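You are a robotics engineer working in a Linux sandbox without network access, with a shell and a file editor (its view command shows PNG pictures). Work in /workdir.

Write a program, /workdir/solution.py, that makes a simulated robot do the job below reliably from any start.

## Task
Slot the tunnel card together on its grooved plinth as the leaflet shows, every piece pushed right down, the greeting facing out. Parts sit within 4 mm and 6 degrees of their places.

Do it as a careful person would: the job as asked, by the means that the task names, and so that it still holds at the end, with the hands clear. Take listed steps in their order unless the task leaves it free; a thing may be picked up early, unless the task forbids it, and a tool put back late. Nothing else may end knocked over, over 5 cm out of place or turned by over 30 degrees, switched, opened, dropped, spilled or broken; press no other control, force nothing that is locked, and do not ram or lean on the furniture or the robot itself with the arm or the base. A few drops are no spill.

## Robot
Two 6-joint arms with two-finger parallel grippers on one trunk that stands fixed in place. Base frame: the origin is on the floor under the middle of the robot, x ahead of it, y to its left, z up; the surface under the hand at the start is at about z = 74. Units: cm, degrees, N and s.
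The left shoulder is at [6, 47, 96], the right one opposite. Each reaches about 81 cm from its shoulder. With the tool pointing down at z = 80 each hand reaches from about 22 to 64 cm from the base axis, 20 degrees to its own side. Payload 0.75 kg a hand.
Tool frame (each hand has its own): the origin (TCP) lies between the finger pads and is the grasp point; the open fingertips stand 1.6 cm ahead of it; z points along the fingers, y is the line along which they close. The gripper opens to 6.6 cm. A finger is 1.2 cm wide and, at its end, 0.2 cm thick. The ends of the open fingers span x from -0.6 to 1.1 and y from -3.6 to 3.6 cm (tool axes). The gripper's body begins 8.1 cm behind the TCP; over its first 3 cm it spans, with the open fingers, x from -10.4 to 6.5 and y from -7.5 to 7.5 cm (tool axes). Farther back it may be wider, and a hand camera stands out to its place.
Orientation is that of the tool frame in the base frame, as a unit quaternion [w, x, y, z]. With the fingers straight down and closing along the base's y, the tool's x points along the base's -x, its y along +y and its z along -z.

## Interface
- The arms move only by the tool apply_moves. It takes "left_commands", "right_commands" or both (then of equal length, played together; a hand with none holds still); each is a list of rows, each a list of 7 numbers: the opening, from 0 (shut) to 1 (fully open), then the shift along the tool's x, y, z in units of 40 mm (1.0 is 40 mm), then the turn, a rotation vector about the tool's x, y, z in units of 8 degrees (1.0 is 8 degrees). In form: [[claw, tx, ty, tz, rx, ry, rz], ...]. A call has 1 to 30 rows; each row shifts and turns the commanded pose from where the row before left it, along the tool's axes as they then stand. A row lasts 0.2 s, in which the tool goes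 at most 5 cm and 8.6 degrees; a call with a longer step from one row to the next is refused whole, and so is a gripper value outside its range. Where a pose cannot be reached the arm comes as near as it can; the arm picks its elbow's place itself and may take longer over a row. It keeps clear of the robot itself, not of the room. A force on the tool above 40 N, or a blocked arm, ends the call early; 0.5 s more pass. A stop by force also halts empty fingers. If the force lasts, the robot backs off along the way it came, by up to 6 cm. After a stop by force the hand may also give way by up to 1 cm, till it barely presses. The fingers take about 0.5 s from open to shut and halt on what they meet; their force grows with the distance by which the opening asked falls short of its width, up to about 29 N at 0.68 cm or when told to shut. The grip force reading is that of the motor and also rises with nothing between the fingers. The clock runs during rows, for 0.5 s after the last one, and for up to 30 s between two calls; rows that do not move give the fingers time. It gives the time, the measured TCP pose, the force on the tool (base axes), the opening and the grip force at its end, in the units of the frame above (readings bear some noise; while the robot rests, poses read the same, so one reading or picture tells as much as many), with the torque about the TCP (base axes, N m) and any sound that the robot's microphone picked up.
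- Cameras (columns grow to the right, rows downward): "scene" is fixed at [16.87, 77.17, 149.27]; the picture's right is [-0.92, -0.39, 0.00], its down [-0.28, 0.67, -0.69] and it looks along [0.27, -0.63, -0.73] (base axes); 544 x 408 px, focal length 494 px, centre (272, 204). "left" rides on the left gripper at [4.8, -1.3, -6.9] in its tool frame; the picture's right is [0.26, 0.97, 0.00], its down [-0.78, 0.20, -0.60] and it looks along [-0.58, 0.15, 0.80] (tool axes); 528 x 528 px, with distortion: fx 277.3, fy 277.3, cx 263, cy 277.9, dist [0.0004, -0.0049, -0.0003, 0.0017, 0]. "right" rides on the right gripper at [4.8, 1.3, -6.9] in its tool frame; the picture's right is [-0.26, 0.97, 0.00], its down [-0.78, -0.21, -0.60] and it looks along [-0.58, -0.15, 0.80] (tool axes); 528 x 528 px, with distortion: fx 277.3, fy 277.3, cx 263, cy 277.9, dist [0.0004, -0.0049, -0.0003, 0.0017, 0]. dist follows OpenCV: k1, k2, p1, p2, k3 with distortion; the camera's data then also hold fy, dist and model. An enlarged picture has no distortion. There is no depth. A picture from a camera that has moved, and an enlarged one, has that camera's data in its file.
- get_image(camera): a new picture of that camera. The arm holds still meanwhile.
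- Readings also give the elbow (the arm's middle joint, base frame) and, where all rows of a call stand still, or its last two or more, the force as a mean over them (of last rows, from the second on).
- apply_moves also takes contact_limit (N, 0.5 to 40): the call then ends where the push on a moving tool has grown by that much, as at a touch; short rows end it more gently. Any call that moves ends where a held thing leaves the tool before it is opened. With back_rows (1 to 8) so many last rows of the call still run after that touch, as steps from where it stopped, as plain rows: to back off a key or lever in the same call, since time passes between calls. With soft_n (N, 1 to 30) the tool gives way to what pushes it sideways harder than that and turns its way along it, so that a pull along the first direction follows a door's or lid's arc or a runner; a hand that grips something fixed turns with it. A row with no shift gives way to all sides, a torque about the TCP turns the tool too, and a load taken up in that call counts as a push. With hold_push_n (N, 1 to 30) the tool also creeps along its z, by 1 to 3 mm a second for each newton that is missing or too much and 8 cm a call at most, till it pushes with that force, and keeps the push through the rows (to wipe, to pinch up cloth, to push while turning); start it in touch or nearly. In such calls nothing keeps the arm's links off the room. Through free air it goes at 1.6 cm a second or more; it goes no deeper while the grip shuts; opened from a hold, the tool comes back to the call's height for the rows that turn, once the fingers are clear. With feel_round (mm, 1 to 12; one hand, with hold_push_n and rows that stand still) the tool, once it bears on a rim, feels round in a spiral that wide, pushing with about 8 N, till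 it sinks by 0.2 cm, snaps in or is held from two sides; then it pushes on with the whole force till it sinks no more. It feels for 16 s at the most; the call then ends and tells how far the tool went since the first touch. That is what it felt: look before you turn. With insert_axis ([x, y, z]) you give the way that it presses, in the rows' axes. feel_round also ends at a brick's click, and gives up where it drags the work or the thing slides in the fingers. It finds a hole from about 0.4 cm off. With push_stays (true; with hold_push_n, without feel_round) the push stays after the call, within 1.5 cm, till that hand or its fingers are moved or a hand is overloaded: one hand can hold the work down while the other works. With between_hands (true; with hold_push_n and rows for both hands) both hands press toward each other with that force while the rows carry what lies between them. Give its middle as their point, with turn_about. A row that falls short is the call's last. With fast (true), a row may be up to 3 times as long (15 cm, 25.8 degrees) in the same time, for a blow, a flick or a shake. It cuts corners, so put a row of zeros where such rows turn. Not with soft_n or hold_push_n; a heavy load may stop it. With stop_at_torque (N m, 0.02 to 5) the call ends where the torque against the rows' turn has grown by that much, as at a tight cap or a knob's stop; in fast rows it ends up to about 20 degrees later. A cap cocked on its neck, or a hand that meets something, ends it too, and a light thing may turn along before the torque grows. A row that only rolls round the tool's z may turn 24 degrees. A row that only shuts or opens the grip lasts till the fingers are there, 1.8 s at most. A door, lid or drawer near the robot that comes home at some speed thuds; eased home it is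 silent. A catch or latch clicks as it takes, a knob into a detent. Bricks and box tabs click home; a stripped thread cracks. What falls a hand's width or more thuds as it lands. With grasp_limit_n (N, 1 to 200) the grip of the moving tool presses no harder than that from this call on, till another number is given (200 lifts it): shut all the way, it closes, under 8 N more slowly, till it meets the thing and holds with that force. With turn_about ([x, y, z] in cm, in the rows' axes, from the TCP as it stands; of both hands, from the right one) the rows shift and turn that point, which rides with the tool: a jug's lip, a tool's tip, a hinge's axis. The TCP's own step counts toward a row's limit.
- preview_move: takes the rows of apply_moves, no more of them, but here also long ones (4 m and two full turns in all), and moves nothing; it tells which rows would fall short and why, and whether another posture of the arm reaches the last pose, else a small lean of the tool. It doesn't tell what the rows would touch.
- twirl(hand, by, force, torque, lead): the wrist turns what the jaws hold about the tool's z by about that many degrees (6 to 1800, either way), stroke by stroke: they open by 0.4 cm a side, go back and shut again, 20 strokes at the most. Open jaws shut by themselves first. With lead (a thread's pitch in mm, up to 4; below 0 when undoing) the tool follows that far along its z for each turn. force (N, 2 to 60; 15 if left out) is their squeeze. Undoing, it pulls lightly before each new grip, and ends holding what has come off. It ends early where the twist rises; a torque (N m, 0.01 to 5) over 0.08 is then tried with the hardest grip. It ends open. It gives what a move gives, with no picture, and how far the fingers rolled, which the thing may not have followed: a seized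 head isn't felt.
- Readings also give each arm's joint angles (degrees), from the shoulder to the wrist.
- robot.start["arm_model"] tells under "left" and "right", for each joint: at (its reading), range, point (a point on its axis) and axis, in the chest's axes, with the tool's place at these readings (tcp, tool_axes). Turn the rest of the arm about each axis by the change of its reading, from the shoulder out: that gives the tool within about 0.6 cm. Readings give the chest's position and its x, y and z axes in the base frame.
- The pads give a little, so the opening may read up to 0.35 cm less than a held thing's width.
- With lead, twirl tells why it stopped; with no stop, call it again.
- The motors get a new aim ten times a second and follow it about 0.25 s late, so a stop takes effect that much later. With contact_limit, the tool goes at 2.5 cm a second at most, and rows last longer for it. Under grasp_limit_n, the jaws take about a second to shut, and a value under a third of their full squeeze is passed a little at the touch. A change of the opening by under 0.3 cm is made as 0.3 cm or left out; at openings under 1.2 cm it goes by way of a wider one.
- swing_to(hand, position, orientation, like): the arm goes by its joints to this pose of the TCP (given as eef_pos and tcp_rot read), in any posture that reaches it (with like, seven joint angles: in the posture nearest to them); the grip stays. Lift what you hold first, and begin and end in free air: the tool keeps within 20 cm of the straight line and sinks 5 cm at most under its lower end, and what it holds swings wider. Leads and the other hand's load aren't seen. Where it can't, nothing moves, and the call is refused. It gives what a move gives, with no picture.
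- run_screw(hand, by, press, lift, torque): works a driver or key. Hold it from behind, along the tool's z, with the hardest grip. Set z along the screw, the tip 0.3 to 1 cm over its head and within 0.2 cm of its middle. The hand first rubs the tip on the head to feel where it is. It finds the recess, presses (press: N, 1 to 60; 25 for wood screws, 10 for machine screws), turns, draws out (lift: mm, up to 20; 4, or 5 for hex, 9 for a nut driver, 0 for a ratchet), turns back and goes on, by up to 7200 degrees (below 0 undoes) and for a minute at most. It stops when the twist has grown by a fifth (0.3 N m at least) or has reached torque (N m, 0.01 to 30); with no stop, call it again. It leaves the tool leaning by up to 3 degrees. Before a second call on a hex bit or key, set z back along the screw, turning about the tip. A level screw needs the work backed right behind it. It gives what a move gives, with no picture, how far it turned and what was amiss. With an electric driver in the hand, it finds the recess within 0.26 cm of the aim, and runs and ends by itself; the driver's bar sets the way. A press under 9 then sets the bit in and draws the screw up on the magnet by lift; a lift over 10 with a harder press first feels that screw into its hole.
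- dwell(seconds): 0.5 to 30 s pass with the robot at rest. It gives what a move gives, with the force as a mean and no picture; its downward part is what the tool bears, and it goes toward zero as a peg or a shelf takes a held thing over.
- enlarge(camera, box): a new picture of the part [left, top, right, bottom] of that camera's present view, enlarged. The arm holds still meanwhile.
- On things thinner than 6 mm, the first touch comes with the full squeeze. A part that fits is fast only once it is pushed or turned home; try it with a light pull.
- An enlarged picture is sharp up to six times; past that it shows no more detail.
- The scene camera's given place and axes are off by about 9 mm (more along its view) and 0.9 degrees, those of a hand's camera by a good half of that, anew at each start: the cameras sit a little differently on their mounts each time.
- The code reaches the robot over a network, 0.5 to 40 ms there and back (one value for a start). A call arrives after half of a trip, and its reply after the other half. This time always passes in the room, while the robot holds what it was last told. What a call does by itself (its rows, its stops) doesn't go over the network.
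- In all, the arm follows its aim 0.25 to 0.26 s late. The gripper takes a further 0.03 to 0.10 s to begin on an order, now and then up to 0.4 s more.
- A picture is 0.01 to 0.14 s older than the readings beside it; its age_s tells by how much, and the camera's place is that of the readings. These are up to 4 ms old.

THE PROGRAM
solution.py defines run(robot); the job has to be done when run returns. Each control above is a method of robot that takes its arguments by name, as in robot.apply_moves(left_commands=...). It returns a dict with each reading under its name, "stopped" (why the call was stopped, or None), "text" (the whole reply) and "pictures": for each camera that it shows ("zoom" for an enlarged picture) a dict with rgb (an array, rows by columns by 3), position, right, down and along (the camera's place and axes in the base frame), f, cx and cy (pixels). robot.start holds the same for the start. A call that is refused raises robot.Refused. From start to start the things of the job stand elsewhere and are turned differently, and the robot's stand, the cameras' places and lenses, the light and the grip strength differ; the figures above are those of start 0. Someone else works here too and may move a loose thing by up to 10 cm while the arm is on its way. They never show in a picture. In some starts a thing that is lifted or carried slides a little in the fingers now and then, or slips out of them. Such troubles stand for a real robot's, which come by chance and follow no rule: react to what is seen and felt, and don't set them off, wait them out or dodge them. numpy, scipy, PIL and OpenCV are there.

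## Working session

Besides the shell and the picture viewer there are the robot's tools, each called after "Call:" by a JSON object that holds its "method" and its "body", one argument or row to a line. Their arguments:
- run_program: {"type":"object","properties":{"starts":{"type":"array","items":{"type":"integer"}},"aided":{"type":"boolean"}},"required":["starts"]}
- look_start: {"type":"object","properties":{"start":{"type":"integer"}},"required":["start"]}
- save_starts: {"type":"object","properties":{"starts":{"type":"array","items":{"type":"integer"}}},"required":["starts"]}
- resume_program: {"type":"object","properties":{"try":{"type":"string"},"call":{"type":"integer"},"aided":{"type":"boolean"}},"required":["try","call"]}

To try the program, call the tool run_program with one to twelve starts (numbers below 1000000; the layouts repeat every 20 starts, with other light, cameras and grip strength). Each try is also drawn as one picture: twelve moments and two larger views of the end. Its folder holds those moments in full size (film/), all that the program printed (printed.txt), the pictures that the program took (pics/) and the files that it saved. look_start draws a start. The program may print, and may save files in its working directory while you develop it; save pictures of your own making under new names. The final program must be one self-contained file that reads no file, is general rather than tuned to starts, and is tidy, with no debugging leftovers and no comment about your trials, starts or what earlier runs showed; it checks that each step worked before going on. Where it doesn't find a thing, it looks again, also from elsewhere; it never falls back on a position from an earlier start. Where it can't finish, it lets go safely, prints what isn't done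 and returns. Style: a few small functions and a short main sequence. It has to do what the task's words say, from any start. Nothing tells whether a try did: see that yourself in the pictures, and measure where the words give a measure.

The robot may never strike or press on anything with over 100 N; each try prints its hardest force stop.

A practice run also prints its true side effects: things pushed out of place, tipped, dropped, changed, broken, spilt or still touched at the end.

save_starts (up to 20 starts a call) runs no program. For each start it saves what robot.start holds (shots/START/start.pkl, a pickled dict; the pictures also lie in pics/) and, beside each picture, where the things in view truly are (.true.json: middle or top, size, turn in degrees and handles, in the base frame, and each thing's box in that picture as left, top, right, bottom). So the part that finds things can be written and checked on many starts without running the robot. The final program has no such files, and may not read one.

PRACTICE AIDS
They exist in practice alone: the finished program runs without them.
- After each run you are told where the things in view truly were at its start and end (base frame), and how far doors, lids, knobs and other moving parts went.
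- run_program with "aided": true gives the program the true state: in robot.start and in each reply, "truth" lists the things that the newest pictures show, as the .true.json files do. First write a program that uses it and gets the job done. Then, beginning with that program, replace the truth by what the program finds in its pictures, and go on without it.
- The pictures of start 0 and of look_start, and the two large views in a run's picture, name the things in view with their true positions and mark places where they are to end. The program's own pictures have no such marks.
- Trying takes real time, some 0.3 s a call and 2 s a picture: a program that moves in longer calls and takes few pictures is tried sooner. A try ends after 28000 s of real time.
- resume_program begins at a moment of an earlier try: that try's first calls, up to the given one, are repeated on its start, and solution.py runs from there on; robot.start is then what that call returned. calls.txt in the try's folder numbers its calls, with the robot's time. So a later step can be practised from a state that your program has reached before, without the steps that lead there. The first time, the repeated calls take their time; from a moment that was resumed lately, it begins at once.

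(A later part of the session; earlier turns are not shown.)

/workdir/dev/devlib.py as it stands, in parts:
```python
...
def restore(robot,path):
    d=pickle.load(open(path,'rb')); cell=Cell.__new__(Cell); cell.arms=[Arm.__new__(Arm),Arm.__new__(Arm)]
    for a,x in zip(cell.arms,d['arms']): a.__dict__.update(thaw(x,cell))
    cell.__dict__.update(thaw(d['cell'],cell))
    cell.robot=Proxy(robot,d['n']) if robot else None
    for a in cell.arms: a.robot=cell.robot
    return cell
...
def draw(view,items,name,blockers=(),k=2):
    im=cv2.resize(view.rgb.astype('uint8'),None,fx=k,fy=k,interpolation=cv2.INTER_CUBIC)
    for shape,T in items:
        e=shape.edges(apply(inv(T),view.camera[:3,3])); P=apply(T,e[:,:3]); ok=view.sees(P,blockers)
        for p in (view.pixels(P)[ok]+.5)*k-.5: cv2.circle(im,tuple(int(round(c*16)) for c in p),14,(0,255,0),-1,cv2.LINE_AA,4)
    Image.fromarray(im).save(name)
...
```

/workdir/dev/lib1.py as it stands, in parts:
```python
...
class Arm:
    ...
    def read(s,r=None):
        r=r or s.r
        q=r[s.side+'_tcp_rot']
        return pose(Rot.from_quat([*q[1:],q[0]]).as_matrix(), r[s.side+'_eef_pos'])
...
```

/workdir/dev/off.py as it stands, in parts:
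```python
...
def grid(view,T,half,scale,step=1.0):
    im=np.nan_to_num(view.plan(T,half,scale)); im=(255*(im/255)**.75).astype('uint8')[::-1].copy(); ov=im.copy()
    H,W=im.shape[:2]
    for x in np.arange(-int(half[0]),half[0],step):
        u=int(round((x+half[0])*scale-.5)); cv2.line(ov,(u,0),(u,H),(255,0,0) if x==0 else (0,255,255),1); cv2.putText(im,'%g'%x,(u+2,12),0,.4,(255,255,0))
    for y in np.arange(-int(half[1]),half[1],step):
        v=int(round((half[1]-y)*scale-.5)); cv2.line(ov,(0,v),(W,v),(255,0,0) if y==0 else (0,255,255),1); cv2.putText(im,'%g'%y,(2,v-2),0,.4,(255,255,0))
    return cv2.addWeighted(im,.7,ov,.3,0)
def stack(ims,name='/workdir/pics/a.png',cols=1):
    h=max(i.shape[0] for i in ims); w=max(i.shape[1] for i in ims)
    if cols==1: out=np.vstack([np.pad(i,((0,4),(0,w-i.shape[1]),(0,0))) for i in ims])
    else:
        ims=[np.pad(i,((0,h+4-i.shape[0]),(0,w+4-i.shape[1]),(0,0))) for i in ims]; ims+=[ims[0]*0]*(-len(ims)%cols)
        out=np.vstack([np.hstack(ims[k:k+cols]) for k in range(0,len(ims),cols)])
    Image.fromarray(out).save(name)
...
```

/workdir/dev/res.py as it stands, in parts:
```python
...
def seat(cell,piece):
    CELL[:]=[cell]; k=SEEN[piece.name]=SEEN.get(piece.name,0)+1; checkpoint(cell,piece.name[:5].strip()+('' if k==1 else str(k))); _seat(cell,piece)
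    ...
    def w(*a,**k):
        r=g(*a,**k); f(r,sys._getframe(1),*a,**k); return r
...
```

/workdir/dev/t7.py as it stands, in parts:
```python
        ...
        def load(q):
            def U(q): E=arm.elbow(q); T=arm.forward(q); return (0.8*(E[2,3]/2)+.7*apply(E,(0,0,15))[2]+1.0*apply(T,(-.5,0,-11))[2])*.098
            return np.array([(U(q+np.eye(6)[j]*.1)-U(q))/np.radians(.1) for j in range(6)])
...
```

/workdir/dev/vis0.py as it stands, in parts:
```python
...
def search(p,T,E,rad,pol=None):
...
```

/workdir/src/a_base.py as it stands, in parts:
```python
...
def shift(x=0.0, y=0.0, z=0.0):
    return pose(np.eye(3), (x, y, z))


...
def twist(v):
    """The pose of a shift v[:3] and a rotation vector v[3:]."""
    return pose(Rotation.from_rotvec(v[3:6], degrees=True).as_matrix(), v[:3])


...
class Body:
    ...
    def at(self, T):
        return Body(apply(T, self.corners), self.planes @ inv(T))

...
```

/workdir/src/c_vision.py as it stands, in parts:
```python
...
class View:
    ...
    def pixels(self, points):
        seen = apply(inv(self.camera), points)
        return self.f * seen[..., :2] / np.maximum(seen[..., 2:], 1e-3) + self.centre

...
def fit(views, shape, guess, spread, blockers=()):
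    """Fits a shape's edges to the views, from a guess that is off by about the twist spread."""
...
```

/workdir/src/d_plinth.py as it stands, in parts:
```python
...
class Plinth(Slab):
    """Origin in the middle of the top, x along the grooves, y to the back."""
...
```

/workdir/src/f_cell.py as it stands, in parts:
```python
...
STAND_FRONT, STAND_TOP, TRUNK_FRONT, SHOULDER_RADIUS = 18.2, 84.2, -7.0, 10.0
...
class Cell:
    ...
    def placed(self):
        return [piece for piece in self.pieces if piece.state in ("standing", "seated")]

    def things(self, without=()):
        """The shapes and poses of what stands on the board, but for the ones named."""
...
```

```bash
cd /workdir; cat > dev/t21.py <<'E'
exec(open('/workdir/dev/off.py').read())
ims=[]
for run,ck,n in (('035_start49','greet',577),('035_start49','greet',591),('035_start48','greet',625),('035_start42','greet',599),('035_start41','greet',630),('035_start48','greet',534)):
    cell=restore(None,f'runs/{run}/ck_{ck}.pkl'); v=load(f'runs/{run}/v{n}.pkl'); shape=Plinth(cell.placed())
    v.blockers+=[s.body.at(T) for s,T in cell.things(['plinth','greeting plaque'])]
    f=fit([v],shape,cell.plinth,(0.4, 0.4, 0.1, 0.2, 0.2, 1.5))
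    print(run,n,round(f.share,2),round(f.least,2),np.sqrt(np.diag(inv(f.stiffness))),v.rgb.shape,v.f)
    draw(v,[(shape,f.pose)],'/tmp/a.png',k=1); im=np.array(Image.open('/tmp/a.png')); im=(255*(im/255)**.7).astype('uint8')
    up=v.camera[:3,:3].T@(0,0,1); ims.append(np.rot90(cv2.resize(im,(460,460),interpolation=cv2.INTER_AREA),int(round(np.arctan2(up[0],-up[1])/np.pi*2))))
stack(ims,cols=3)
E
python3 dev/t21.py
```

```text
035_start49 577 0.71 0.33 [0.01 0.02 0.02 0.15 0.12 0.1 ] (528, 528, 3) 674.0
035_start49 591 0.25 0.05 [0.02 0.09 0.07 0.2  0.19 0.37] (528, 528, 3) 354.0
035_start48 625 0.61 0.3 [0.01 0.02 0.02 0.15 0.12 0.11] (528, 528, 3) 701.3
035_start42 599 0.61 0.28 [0.01 0.03 0.03 0.18 0.13 0.13] (528, 528, 3) 694.4
035_start41 630 0.54 0.26 [0.01 0.03 0.03 0.19 0.14 0.18] (528, 528, 3) 645.2
035_start48 534 0.62 0.34 [0.01 0.03 0.03 0.17 0.14 0.13] (528, 528, 3) 541.1
```

View /workdir/pics/a.png

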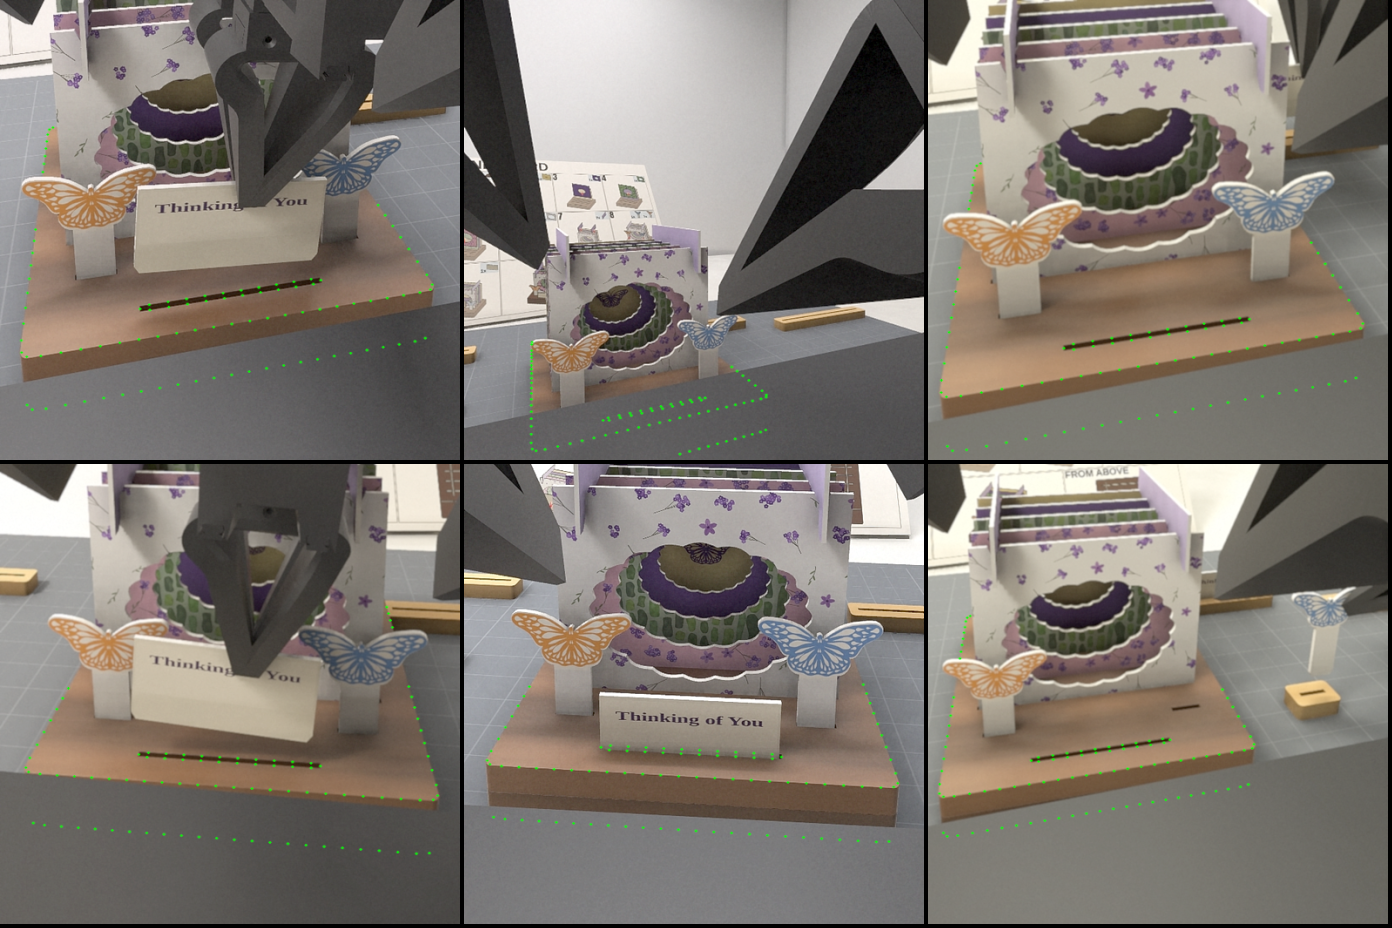

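```bash
cd /workdir; for s in 41 53; do echo ---- $s; grep "CHECKPOINT" runs/035_start$s/log.txt | awk '{printf "%s %s; ",$2,$3}'; echo; python3 - <<E
import re
last=None
for l in open('runs/035_start$s/truth.txt'):
    n=int(l.split()[0]); r=[(m[0][:3],m[3]) for m in re.findall(r'(\w[\w ]{5}) \[(.*?)\] (\S+) (\d+)',l) if m[0][:3] in('yel','pur','gre','pin','whi') and m[0]!='greeti' and m[0]!='grey p' and abs(float(m[1].split(',')[2])-81.9)<.1]
    t=''.join(a[0]+b+' ' for a,b in r)
    if t!=last: print(n,t,end='| ')
    last=t
E
echo; grep -A9 "== .* strip" runs/035_start$s/log.txt | grep -v "^L\|^CHECK\|^$\|^--" | cut -c1-420; done
```

```text
---- 41
yello 144; purpl 186; green 247; pink 297; white 337; left 383; right 418; orang 459; blue 506; greet 546; greet2 628; greet3 639; 
4 | 186 y0 | 247 y0 p0 | 297 y0 p0 g0 | 337 y0 p0 g0 p0 | 383 y0 p0 g0 p0 w1 | 397 y0 p0 g0 p0 w0 | 454 y0 p1 g1 p0 w1 | 459 y0 p0 g0 p0 w0 | 497 y3 p3 g3 p3 w3 | 606 y3 p3 g3 p2 w3 | 610 y3 p3 g3 p3 w3 | 
== left strip waiting l-0.6/+10c l-0.6/+10c 0.45 0 0 383
closed [-0.03  0.07  0.06] 0.14 394
P 0.87 [-0.01  0.01 -0.06] P 0.75 [0.03 0.02 0.03] 0.67 0.67 0.67 d [ 0.07  0.01 -0.02  0.25  0.16 -0.15] at [ 0.03  3.1  -0.43  0.27  0.19 -0.02] 404
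[0.08 1.7  0.06][0.11 1.3  0.03][0.22 0.84 0.07][ 0.15  0.43 -0.04][ 0.09  0.01 -0.12]P 0.76 [-0.02 -0.    0.01] 0.67 0.67 0.67 d [ 0.    0.01 -0.01 -0.02 -0.07  0.07] at [ 0.14  0.01 -0.11 -0.08 -0.2   0.04] 414
c [ 0.    0.12 -0.14]P 0.76 [-0.  0. -0.] 0.53 0.53 d [-0.07  0.   -0.03 -1.14  0.07 -0.84] INSPECT [-0.07  0.08 -0.02 -0.07 -0.07 -0.03] seated 418
== right strip waiting l+0.6/-10h l+0.6/-10h 0.45 0 0 418
closed [-0.03  0.02 -0.02] 0.14 427
P 0.75 [-0.01 -0.01 -0.01] P 0.77 [ 0.   -0.    0.01] 0.76 0.78 0.78 d [ 0.09 -0.    0.04 -0.15  0.01 -0.11] at [-0.23  3.2  -0.01 -0.49  0.27 -0.75] 436
[-0.11  1.75 -0.06][-0.    1.64  0.03][-0.09  1.32 -0.02][-0.15  0.98 -0.1 ][-0.1   0.91 -0.02][-0.06  1.   -0.02][ 0.02  0.95 -0.11][ 0.    0.15 -0.07][-0.07  0.03 -0.05]P 0.77 [-0.06  0.02  0.04] 0.89 0.89 0.89 d [-0.    0.   -0.   -0.02 -0.03  0.15] at [-0.1   0.13 -0.05  0.27 -0.31 -0.06] 455
c [-0.07  0.05 -0.02]P 0.76 [-0.    0.   -0.01] 0.84 0.81 d [-0.1  -0.03 -0.03  0.02  0.33 -0.14] INSPECT [-0.1  -0.02  0.   -0.1  -0.05 -0.05] seated 459
== orange butterfly waiting l-0.9/-45h l-0.9/-45h 0.33 -1 0 459
---- 53
yello 131; purpl 173; green 232; pink 278; white 314; left 359; right 398; orang 437; blue 491; greet 529; 
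4 | 173 y0 | 232 y0 p0 | 278 y0 p0 g0 | 314 y0 p0 g0 p0 | 359 y0 p0 g0 p0 w0 | 392 y1 p1 g1 p1 w1 | 398 y0 p0 g0 p0 w0 | 566 y2 p2 g2 p2 w2 | 570 y3 p3 g3 p3 w3 | 
== left strip waiting l-0.6/+10c l-0.6/+10c 0.49 0 0 359
closed [-0.03  0.   -0.19] 0.13 371
P 0.75 [-0.02  0.04 -0.02] P 0.76 [ 0.04 -0.01  0.  ] 0.63 0.63 0.63 d [ 0.02 -0.03  0.    0.3   0.45 -0.07] at [-0.07  3.21 -0.11  0.32  0.7  -0.32] 379
[ 0.02  1.47 -0.06][-0.03  1.26 -0.1 ][-0.11  0.83 -0.14][-0.28  0.77 -0.2 ][-0.1   0.26  0.01][-0.24  0.01 -0.04]P 0.76 [ 0.    0.03 -0.02] 0.64 0.64 0.64 d [-0.   -0.02 -0.   -0.12 -0.16  0.65] at [-0.24  0.01 -0.04  0.01 -0.09 -0.01] 393
c [-0.15  0.03 -0.06]c [-0.07  0.01 -0.05]P 0.75 [-0.01 -0.01  0.  ] 0.54 0.54 d [-0.02 -0.    0.   -0.01 -0.01  0.01] INSPECT [-0.02 -0.01 -0.   -0.02 -0.    0.  ] seated 398
== right strip waiting l+0.6/-40h l+0.6/-40h 0.89 0 0.6 398
closed [-0.03 -0.03  0.08] 0.13 407
P 0.87 [-0.01 -0.02  0.04] P 0.81 [-0.02 -0.01 -0.01] 0.69 0.68 0.68 d [ 0.07 -0.02 -0.   -0.31  0.22 -0.08] at [ 0.34  3.29  0.04 -0.55  0.61  0.71] 417
[-0.04  1.44 -0.03][-0.06  1.17 -0.1 ][-0.02  0.87 -0.16][-0.03  0.87 -0.14][-0.02  0.87 -0.06][-0.1   0.86  0.05][-0.07  0.79 -0.01]P 0.8 [-0.09 -0.04 -0.21] 0.82 0.81 0.81 d [-0.    0.02  0.01  0.04 -0.11 -0.03] at [ 0.01  0.82  0.06 -0.15  0.06  0.4 ] 433
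c [-0.02  0.73 -0.02]P 0.8 [ 0.  0. -0.] 0.74 0.75 d [ 0.01 -0.01  0.01 -0.16 -0.01 -0.  ] INSPECT [ 0.01 -0.01  0.01  0.01 -0.01  0.01] seated 437
== orange butterfly waiting r+0.9/+45c l-0.9/-55h 0.09 -1 0 437
```

```bash
cd /workdir; grep -A8 "== orange" runs/035_start41/log.txt | grep -v "^L\|^CHECK\|^$\|^--" | cut -c1-520; grep -A12 "== greet" runs/035_start53/log.txt | grep -v "^L\|^CHECK\|^$\|^--" | cut -c1-520; python3 - <<'E'
import re,glob,numpy as np,collections
np.set_printoptions(precision=2,suppress=True,linewidth=160)
D=collections.defaultdict(list); C=collections.defaultdict(list)
for f in sorted(glob.glob('runs/035*/log.txt')):
    for l in open(f):
        if l.startswith('=='): k=l.split()[2]
        m=re.search(r'(\d\.\d\d) (\d\.\d\d) d \[.*?\] INSPECT \[(.*?)\]',l)
        if m: D[k].append([float(m[1]),*map(float,m[3].split())])
        if 'CATCH' in l: C[k].append('True' in l)
for k,v in D.items(): v=np.array(v); print(k,len(v),v.min(0),v.max(0),sum(C[k]),len(C[k]))
E
```

```text
== orange butterfly waiting l-0.9/-45h l-0.9/-45h 0.33 -1 0 459
closed [ 0.11 -0.11  0.09] 0.11 470
P 0.66 [ 0.02 -0.02  0.08] P 0.75 [-0.    0.02 -0.03] 0.63 0.65 0.63 d [0.09 0.09 0.   0.41 0.21 0.81] at [ 0.58  2.8  -0.31  0.82  0.58 16.38] 481
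[-0.13 -0.03][-0.23 -0.01][-0.09 -0.03][-0.06 -0.04][-0.04 -0.04][ 0.08 -0.06][ 0.21 -0.12][ 0.19 -0.35][ 0.12 -0.36]P 0.41 [-0.15 -0.16  0.13] 0.68 0.68 0.68 d [-0.05 -0.03  0.03 -0.22  0.28 -0.04] at [-0.    1.   -0.06 -0.24 -0.29 15.11] 498
CATCH True
P 0.41 [-0.18 -0.   -0.62] 0.65 0.66 0.66 d [ 0.04  0.01 -0.01 -0.14 -0.1   0.41] at [-0.05  0.57 -0.02  0.18  0.9   0.06] 502
P 0.49 [ 0.   -0.   -0.05] 0.62 0.64 d [-0.02  0.07  0.    0.92  0.   -0.5 ] INSPECT [-0.02  0.08  0.   -0.02  0.07  0.  ] seated 506
== greeting plaque waiting r+1.0/-0h r+1.0/-0h 0.61 1 0 529
closed [-0.2   0.03  0.39] 0.1 542
P 0.68 [-0.01 -0.03 -0.01] P 0.55 [0.01 0.01 0.01] 0.86 0.86 0.86 d [ 0.04  0.03  0.01 -0.1  -0.32  0.4 ] at [-0.31  3.02 -0.13  0.39 -0.41 -4.66] 550
[-0.24 -0.01][-0.17  0.01][-0.17  0.  ][-0.15 -0.02][-0.13 -0.02][-0.02 -0.08][ 0.02 -0.11][ 0.13 -0.37][ 0.12 -0.85]P 0.5 [ 0.05 -0.2  -0.11] 0.77 0.79 0.80 d [-0.    0.01  0.02 -0.16 -0.23  0.13] at [-0.02  0.64 -0.   -0.21 -0.4  -4.64] 567
CATCH True
P 0.6 [ 0.04 -0.02  0.22] 0.87 0.83 0.85 d [ 0.02 -0.    0.01 -0.24 -0.04  0.11] at [ 0.05  0.84  0.05 -0.07 -0.2   0.35] 571
P 0.6 [ 0.   -0.   -0.01] 1.00 1.00 d [-0.06  0.07  0.    1.14 -0.03  0.37] INSPECT [-0.06  0.05  0.   -0.06  0.1   0.01] seated 575
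REPORT yel 0.19 t3 pur 0.19 t3 gre 0.20 t3 pin 0.20[-0.02 -0.2   0.  ] t3 whi 0.20[-0.03 -0.2   0.  ] t3 lef 0.43[-0.1  -0.42 -0.  ] rig 0.47[ 0.04 -0.47 -0.  ] ora 0.15 t3 blu 0.09 gre 0.03
back 12 [ 0.57 -0.04 -0.04  0.   -0.04 -0.02 -0.01] [0.66 0.08 0.04 0.01 0.08 0.02 0.01] 12 16
frame 42 [ 0.54 -0.07 -0.07 -0.01 -0.07 -0.05 -0.01] [0.68 0.08 0.08 0.04 0.08 0.09 0.04] 43 62
strip 20 [ 0.5  -0.1  -0.13 -0.06 -0.1  -0.11 -0.05] [0.89 0.15 0.08 0.05 0.15 0.05 0.09] 0 0
butterfly 20 [ 0.44 -0.07 -0.02 -0.01 -0.07 -0.03 -0.01] [0.73 0.05 0.14 0.04 0.05 0.15 0.06] 20 23
plaque 6 [ 0.99 -0.07  0.05  0.   -0.07  0.08  0.01] [1.   0.07 0.14 0.03 0.07 0.18 0.05] 8 11
```

```bash
cd /workdir; python3 - <<'E'
import re,glob
for f in sorted(glob.glob('runs/035*/log.txt')):
    L=open(f).read().split('\n')
    for i,l in enumerate(L):
        if l.startswith('=='): k=l.split()[1]+' '+l.split()[-5]
        if 'CATCH False' in l:
            j=i-1
            while not L[j].startswith('['): j-=1
            s=' '.join(L[j:i]); pts=re.findall(r'\[\s*(-?[\d.]+)\s+(-?[\d.]+)\s*\]',s)
            P=re.findall(r'P [\d.]+ (\[.*?\])',s); d=re.findall(r'd (\[.*?\])',s)
            print(f[14:16],k,' '.join(f'{a},{b}' for a,b in pts).replace('0.','.'),'P',P[0].replace('0.','.'),'d',' '.join(d[0].replace('0.','.').split()))
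E
```

```text
41 purple r+5.1/+45c -.09,. -.09,.01 -.05,.04 .03,-.02 .03,-.02 .09,-.03 .2,-.03 .22,-.03 .35,-.03 -.05,.01 -.14,-.01 .12,.78 P [-.03  .01  .01] d [ .01 -.01 -. -.08 .05 3.94]
41 greeting r+1.0/-0h .13,.86 P [ .  . -.] d [-.04 .02 .02 -.3 -.35 .39]
42 purple r+5.1/+45c -.25,-. -.28,. -.11,.01 -.07,.03 -.06,.03 -.07,.02 .04,-.01 .08,-.03 .18,-.01 -.19,-. -.33,-.02 -.16,.6 P [ .01 -.01 -.  ] d [-.02 -.01 -. -.32 -.12 .48]
43 purple r+5.1/+45c -.21,.25 -.22,.28 -.25,.27 -.14,.02 -.02,-.06 -.11,. -.2,.03 -.1,.74 P [-.02  .02  .01] d [ .01 -. -. -.09 -.09 1.73]
43 green l-5.1/-45h -.34,.01 -.28,.03 -.17,. -.18,. -.1,-.01 .05,-. .1,-. .1,-. .22,-.03 -.22,-.01 -.36,-.03 -.22,1.01 P [ .    .   -.01] d [ .01 -.02 . -.09 -.01 -2.87]
47 pink r+5.1/+45c -.26,.03 -.16,. -.13,-.03 -.02,-.07 -.19,-.02 -.33,-.04 -.22,.95 P [. . .] d [ . .03 . -.3 .16 .26]
47 pink r+5.1/+45c .11,.01 .14,.01 .09,-.01 -.,-.03 -.09,-.02 -.13,-.02 -.29,-.01 -.33,-.02 -.44,-.05 .04,.01 .06,-.01 .35,.48 P [-.01  .01  .02] d [-.01 -.01 -.04 .12 -.27 .73]
47 greeting l+1.0/-5h .01,.83 P [-.01 -.    .01] d [-. .05 .02 .38 -.26 .45]
48 green l-5.1/-45h -.29,.01 -.23,.04 -.09,-.01 .01,-.06 .,-.06 .06,-.05 .1,-.05 .17,-.06 .44,-.06 .22,-.04 -.03,-.06 .12,1.16 P [-.   -.06  .28] d [ .02 -.01 -.01 -.14 .07 -1.69]
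48 white l-5.1/-45h .13,1.25 P [-.    .    .01] d [-.01 -.04 -. .57 .01 -.02]
48 orange l-0.8/-45h -.03,1.17 P [ .    .01 -.01] d [-.01 .01 -. -.08 .24 -.08]
48 blue r+0.8/+55c -.3,-.03 -.3,-.03 -.32,-.02 -.33,-.02 -.32,-.02 -.32,-.02 -.32,-.01 -.32,-.01 -.32,-.02 -1.15,-.03 -1.35,-.01 -1.17,1.32 P [-.04  .02  .  ] d [-.02 -.03 -. -.06 .09 .23]
49 yellow l-5.1/-45h -.28,.05 -.21,.04 -.16,.02 -.13,.01 -.03,.01 .04,.04 .07,.02 .2,-. .22,. -.13,.03 -.34,.01 .08,.52 P [ .01 -.   -.01] d [ .01 -.01 -. -.16 -.05 -1.58]
50 yellow l-5.1/-45h -.33,. -.32,-.02 -.24,-.04 -.17,-.03 -.06,-.04 -.04,-.04 .03,-.06 .13,-.08 .2,-.04 -.26,-.03 -.5,-.07 -.15,.68 P [-.03  .04 -.02] d [-.05 .05 .01 -.33 -.15 -1.25]
50 yellow l-5.1/-45h -.04,.03 -.16,.03 -.16,.03 -.2,.02 -.35,-. -.4,-.01 -.53,-.01 -.69,-.01 -.72,-.01 -.33,-. -.46,.01 .24,.84 P [ .01  .01 -.04] d [ . .01 . .54 .15 -1.77]
50 yellow l-5.1/-45h -.38,.03 -.32,.01 -.2,-. -.13,.01 -.09,-. -.02,-. .01,-. .06,-.04 .14,-.02 -.33,-.01 -.54,-. -.05,.71 P [ .02 -.04 -.01] d [ .02 -.01 -. -.29 -.12 -1.28]
50 green l-5.1/-45h -.34,.02 -.34,-.02 -.21,-.04 -.14,-.02 -.09,-.03 -.04,-.03 .1,-.03 .13,-.05 .21,-.03 -.28,-. -.47,-.03 -.06,.84 P [ .   -.02  .  ] d [ .01 -.01 .01 -.06 -.13 -1.14]
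50 pink r+5.1/+45c -.26,.26 -.11,-.01 -.2,.01 -.34,-.04 -.16,.73 P [-.02 -.01  .03] d [ .01 -.01 -.01 -.18 -.02 1.23]
50 white l-5.1/-45h -.32,-. -.31,. -.24,-.01 -.21,-.03 -.11,-.03 -.01,-.03 .02,-.03 .14,-.04 .24,-.04 -.32,-.03 -.66,-.03 -.02,.9 P [ .   -.01  .01] d [ .02 .06 -. -.45 -.09 -.56]
50 white l-5.1/-45h -.07,.01 -.18,.03 -.32,. -.32,. -.49,. -.55,-.01 -.59,-.01 -.65,-.02 -.72,-.02 -.33,. -.53,.01 .14,1.1 P [ .01  .01 -.04] d [-.04 -.02 .01 .4 .06 -1.45]
50 white l-5.1/-45h -.47,-.01 -.34,-. -.29,-.04 -.21,-. -.24,. -.16,-.05 -.02,-.03 .03,-.06 .06,-.06 -.29,-.01 -.54,-.03 -.03,.99 P [ .01 -.   -.  ] d [ .01 -.02 -. -.24 -.01 -.99]
50 white l-5.2/-48h -.35,.02 -.2,-. -.18,-. -.17,-.02 -.01,-.02 .02,-.02 .07,-.03 .1,-.04 .28,-.04 -.28,.02 -.44,-.03 .01,.9 P [ .02 -.   -.01] d [-. .01 .01 -.17 -.13 -1.09]
51 pink r+5.1/+45c -.33,.05 -.14,.03 -.16,.03 -.11,.03 -.03,.03 -.02,.03 .1,.04 .13,.01 .24,.02 .12,.04 -.05,. .05,.41 P [ .02 -.01  .02] d [ .03 .02 -. -.25 .03 .73]
51 pink r+5.1/+45c .08,.04 .13,.05 .12,.05 -.07,.04 -.09,.04 -.14,.03 -.28,.03 -.32,.02 -.47,.03 -.09,.06 -.13,.04 .35,.53 P [-.02  .01  .01] d [ .01 .02 -.01 .17 -.04 .87]
53 purple r+5.1/+45c .02,.11 -.02,.02 .1,. .08,.05 .18,.02 .25,.01 .32,-.01 .35,. .53,-.01 .1,-.01 -.15,-.02 .1,.6 P [-.   -.01 -.01] d [ .01 .01 . -.21 .08 1.31]
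55 pink r+5.1/+45c -.32,.26 -.3,.26 -.3,.28 -.24,.27 -.14,.25 .03,.23 .04,.23 .12,.21 .17,.24 -.2,.28 -.33,.26 .03,.39 P [ .03  .01 -.  ] d [ .06 -.13 -.08 .34 -.83 3.58]
55 pink r+5.1/+45c .07,.18 .02,.16 -.14,.15 -.26,.15 -.33,.15 -.37,.14 -.39,.15 -.41,.15 -.45,.14 -.18,.16 -.17,.15 .17,.5 P [-.01 -.    .04] d [ .03 -.09 -.21 -.36 .51 .13]
55 orange l-0.9/-45h -.07,1.12 P [ .    .01 -.03] d [-.02 .01 -.01 .22 .24 .33]
55 greeting r-1.0/+10c -.02,1. P [-.    .02  .02] d [-.01 -. . -.17 -.05 .25]
```

```bash
cd /workdir; grep -A12 "== pink" runs/035_start55/log.txt | grep -v "^L\|^CHECK\|^$\|^--" | cut -c1-420; python3 - <<'E'
import re
for l in open('runs/035_start55/truth.txt'):
    n=int(l.split()[0])
    if 285<n<345: print(n,[x for x in l.split(';') if 'pink' in x or 'groove' in x or 'green' in x])
E
grep -A5 "== white" runs/035_start48/log.txt | grep -v "^L\|^CHECK\|^$\|^--" | cut -c1-420;  grep -A5 "== greet" runs/035_start47/log.txt | grep -v "^L\|^CHECK\|^$\|^--" | cut -c1-420;  grep -A14 "== greet" runs/035_start59/log.txt | grep -v "^L\|^CHECK\|^$\|^--" | cut -c1-420 | head -16
```

```text
== pink frame waiting r+5.1/+45c r+5.1/+45c 0.27 1 0 236
closed [-0.1  -0.06  0.07] 0.11 245
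P 0.85 [-0.01  0.03  0.05] P 0.8 [-0.02 -0.02  0.03] 0.31 0.34 0.46 d [-0.37 -0.13  0.28 -0.44  0.2   6.52] at [ 0.54  2.17  0.04 -0.26  0.06  2.44] 253
[-0.32  0.26][-0.3   0.26][-0.3   0.28][-0.24  0.27][-0.14  0.25][0.03 0.23][0.04 0.23][0.12 0.21][0.17 0.24][-0.2   0.28][-0.33  0.26][0.03 0.39]P 0.85 [ 0.03  0.01 -0.  ] 0.38 0.46 0.46 d [ 0.06 -0.13 -0.08  0.34 -0.83  3.58] at [ 0.6   1.51 -0.33  0.24 -1.04  0.05] 273
CATCH False
[0.07 0.18][0.02 0.16][-0.14  0.15][-0.26  0.15][-0.33  0.15][-0.37  0.14][-0.39  0.15][-0.41  0.15][-0.45  0.14][-0.18  0.16][-0.17  0.15][0.17 0.5 ]P 0.81 [-0.01 -0.    0.04] 0.56 0.60 0.60 d [ 0.03 -0.09 -0.21 -0.36  0.51  0.13] at [-0.24  2.2  -0.06 -0.4   0.33 -3.81] 293
CATCH False
[-0.27  0.07][-0.28  0.07][-0.26  0.08][-0.22  0.06][-0.18  0.07][-0.04  0.06][0.02 0.08][0.11 0.03][ 0.26 -0.03][-0.03 -0.28][ 0.02 -0.23]P 0.8 [ 0.19 -0.03 -0.05] 0.58 0.57 0.57 d [ 0.03  0.03 -0.01  0.21 -0.04 -0.41] at [ 0.09  1.35  0.04  0.17  0.25 -4.4 ] 310
CATCH True
P 0.68 [ 0.1  -0.01  0.03] 0.50 0.55 0.55 d [-0.02  0.08 -0.    0.09 -0.86 -1.46] at [ 0.09  0.92 -0.11  0.18 -0.96 -1.11] 314
P 0.83 [ 0.02 -0.    0.03] 0.65 0.66 d [0.01 0.08 0.02 0.16 0.01 0.12] INSPECT [0.01 0.06 0.02 0.01 0.09 0.02] seated 318
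292 ['292 groove [37.0, 10.3, 76.3] -91.0 0', ' green  [38.8, 10.4, 81.9] -91.0 0', ' pink f [36.9, 10.2, 84.1] -91.0 4']
293 ['293 groove [37.0, 10.3, 76.3] -91.0 0', ' green  [38.8, 10.4, 81.9] -91.0 0', ' pink f [36.9, 10.2, 84.1] -91.0 4']
309 ['309 groove [37.0, 10.2, 76.3] -91.0 0', ' green  [38.8, 10.2, 81.9] -91.0 0', ' pink f [36.7, 9.6, 83.2] -91.0 5']
310 ['310 groove [37.0, 10.2, 76.3] -91.0 0', ' green  [38.8, 10.2, 81.9] -91.0 0', ' pink f [36.7, 9.6, 83.2] -91.0 5']
313 ['313 groove [36.9, 10.1, 76.3] -91.0 0', ' green  [38.7, 10.1, 81.9] -91.0 0', ' pink f [36.7, 9.8, 82.7] -91.0 2']
314 ['314 groove [36.9, 10.1, 76.3] -91.0 0', ' green  [38.7, 10.1, 81.9] -91.0 0', ' pink f [36.7, 9.8, 82.7] -91.0 2']
318 ['318 groove [36.9, 10.0, 76.3] -91.0 0', ' green  [38.7, 10.1, 81.9] -91.0 0', ' pink f [36.7, 10.0, 81.9] -91.0 0']
323 ['323 groove [36.9, 10.0, 76.3] -91.0 0', ' green  [38.7, 10.1, 81.9] -91.0 0', ' pink f [36.7, 10.0, 81.9] -91.0 0']
332 ['332 groove [36.9, 10.0, 76.3] -91.0 0', ' green  [38.7, 10.1, 81.9] -91.0 0', ' pink f [36.7, 10.0, 81.9] -91.0 0']
338 ['338 groove [36.9, 10.0, 76.3] -91.0 0', ' green  [38.7, 10.1, 81.9] -91.0 0', ' pink f [36.7, 10.0, 81.9] -91.0 0']
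339 ['339 groove [36.9, 10.0, 76.3] -91.0 0', ' green  [38.7, 10.1, 81.9] -91.0 0', ' pink f [36.7, 10.0, 81.9] -91.0 0']
== white frame waiting l-5.1/-45h l-5.1/-45h 0.27 -1 0 297
closed [-0.   -0.01  0.07] 0.13 308
P 0.9 [ 0.   -0.02  0.09] P 0.85 [ 0.01  0.02 -0.04] 0.63 0.62 0.62 d [ 0.07 -0.04 -0.07 -0.28  0.13 -0.14] at [ 0.08  2.94 -0.23 -0.07  0.53  3.58] 317
[-0.34  0.02][-0.24  0.03][-0.19  0.04][-0.03 -0.01][ 0.04 -0.05][ 0.11 -0.05][ 0.18 -0.04][ 0.27 -0.01][ 0.27 -0.02][ 0.26 -0.61][ 0.13 -0.15]P 0.8 [-0.03 -0.11  0.33] 0.54 0.55 0.55 d [-0.03 -0.02  0.   -0.7  -0.03 -0.67] at [-0.08  1.54  0.03 -0.31 -0.55  3.98] 334
== greeting plaque waiting l+1.0/-5h l+1.0/-5h 0.76 1 0 537
closed [-0.11 -0.08 -0.21] 0.1 549
P 0.63 [ 0.03 -0.04  0.03] P 0.78 [-0.02  0.02 -0.03] 0.80 0.76 0.76 d [-0.04 -0.05 -0.02 -0.41  0.58  1.31] at [-0.91  2.74  0.24 -0.09  0.5  -3.64] 558
[-0.22 -0.07][-0.2  -0.07][-0.17 -0.05][-0.13 -0.08][-0.01 -0.11][ 0.1  -0.09][ 0.15 -0.09][ 0.26 -0.09][ 0.3  -0.09][ 0.08 -0.23][ 0.01 -0.25]P 0.56 [0.03 0.   0.02] 0.80 0.83 0.81 d [ 0.05  0.01 -0.02 -0.68  0.42  2.92] at [ 0.23  1.22  0.01 -0.78  0.82 -2.03] 576
== greeting plaque waiting r-1.0/+10c r-1.0/+10c 1.45 1 0.6 493
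closed [ 0.05 -0.1  -0.1 ] 0.07 505
P 0.75 [-0.04 -0.02  0.03] P 0.62 [ 0.05  0.01 -0.04] 0.86 0.84 0.85 d [-0.04  0.11 -0.03 -0.32  0.36 -0.44] at [-0.69  3.18 -0.23  0.1   0.61 -5.8 ] 514
[-0.19  0.12][-0.12  0.1 ][-0.05  0.14][-0.02 -0.02][-0.07 -0.02][-0.15 -0.19][-0.1  -0.55]P 0.65 [ 0.01 -0.04  0.04] 0.77 0.77 0.77 d [0.01 0.   0.01 0.14 0.08 0.19] at [ 0.05  0.85 -0.01  0.08  0.02 -4.85] 526
CATCH True
P 0.67 [ 0.03 -0.02  0.14] 0.81 0.81 0.80 d [-0.   -0.   -0.01 -0.11 -0.09  0.03] at [-0.14  1.26  0.15  0.2  -0.29 -0.14] 530
P 0.68 [-0.  0. -0.] 0.81 0.80 0.80 d [-0.   -0.02 -0.01 -0.22 -0.11  0.28] at [ 0.04  1.4   0.04  0.16 -0.12 -0.11] 534
P 0.68 [-0. -0. -0.] 0.80 0.80 0.80 d [-0.01  0.04  0.01  0.09  0.16  0.14] at [ 0.    1.41  0.15  0.42 -0.03 -0.35] 538
RAISED slot_in < put_in < seat < seat < persist < run < <lambda> 538
Setback: the greeting plaque rides on the end of its groove.
board [ 40.8   13.53 -91.37] 0.57
== greeting plaque held r-0.9/+10c r-0.9/+10c 1.19 1 0.6 551
P 0.64 [-0.02 -0.01 -0.1 ] P 0.59 [-0.    0.02  0.03] 0.85 0.85 0.85 d [ 0.01  0.02  0.01  0.17  0.22 -0.21] at [-0.57  3.02 -0.13  0.65  0.29 -5.37] 558
[-0.2  -0.08][-0.21 -0.1 ][-0.13 -0.09][ 0.17 -0.08][ 0.2  -0.11][ 0.21 -0.11][ 0.22 -0.08][ 0.26 -0.09][ 0.32 -0.11][ 0.15 -0.1 ][ 0.11 -0.46][ 0.18 -0.36]P 0.35 [-0.  0. -0.] 
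RAISED seat_view < measure < w < catch_groove < w < <genexpr> < slot_in 575
Setback: the plinth is not where it was.
```

```bash
cd /workdir; cat > dev/t22.py <<'E'
exec(open('/workdir/dev/off.py').read())
ims=[]
for run,ck,n,at in (('035_start53','greet',550,[-0.31,3.02,-0.13,0.39,-0.41,-4.66]),('035_start48','white',317,[0.08,2.94,-0.23,-0.07,0.53,3.58]),('035_start41','orang',481,[0.58,2.8,-0.31,0.82,0.58,16.38])):
    cell=restore(None,f'runs/{run}/ck_{ck}.pkl'); v=load(f'runs/{run}/v{n}.pkl'); p=[p for p in cell.pieces if p.state!='seated'][0]
    T=cell.plinth@p.seat@twist(np.array(at)); f=fit([v],p.kind,T,(.1,.1,.05,.5,.5,.5)); print(f.share); T=f.pose
    for sx in (-1,1):
        ims.append(grid(v,T@shift(sx*p.kind.foot,0,.1),(1,1),200,0.2))
stack(ims,cols=3)
E
python3 dev/t22.py
```

```text
0.7986111111111112
0.6721311475409836
0.5833333333333334
```

View /workdir/pics/a.png

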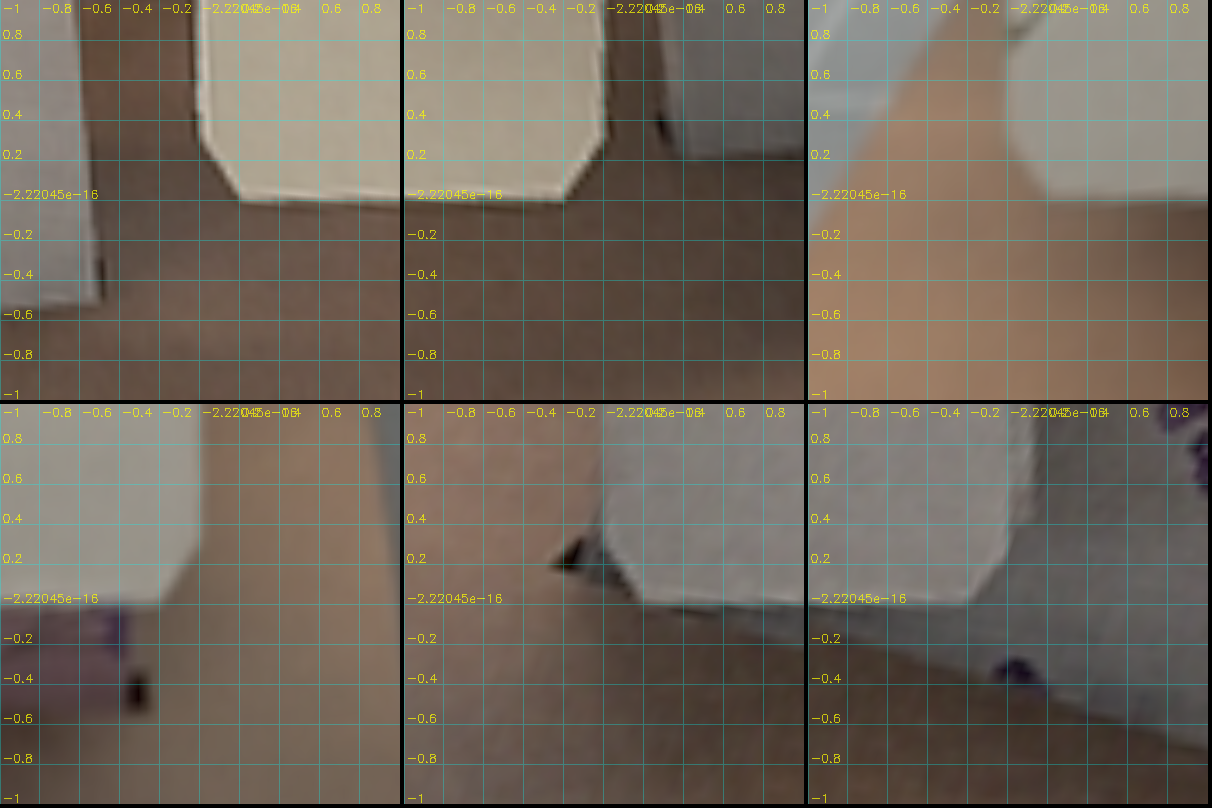

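```bash
cd /workdir; cat > dev/t23.py <<'E'
exec(open('/workdir/dev/off.py').read())
ims=[]
for run,n in (('035_start59',533),('035_start59',534),('035_start59',575),('035_start55',252),('035_start55',253),('035_start49',591)):
    v=load(f'runs/{run}/v{n}.pkl'); im=(255*(v.rgb/255)**.7).astype('uint8').copy()
    for p in v.pixels(np.linspace((STAND_FRONT,-30,STAND_TOP),(STAND_FRONT,30,STAND_TOP),120)): cv2.circle(im,tuple(int(np.clip(c,-9,999)) for c in p),1,(0,255,0),-1)
    up=v.camera[:3,:3].T@(0,0,1); ims.append(np.rot90(cv2.resize(im,(460,460),interpolation=cv2.INTER_AREA),int(round(np.arctan2(up[0],-up[1])/np.pi*2))))
stack(ims,cols=3)
E
python3 dev/t23.py
```

```text
(no output)
```

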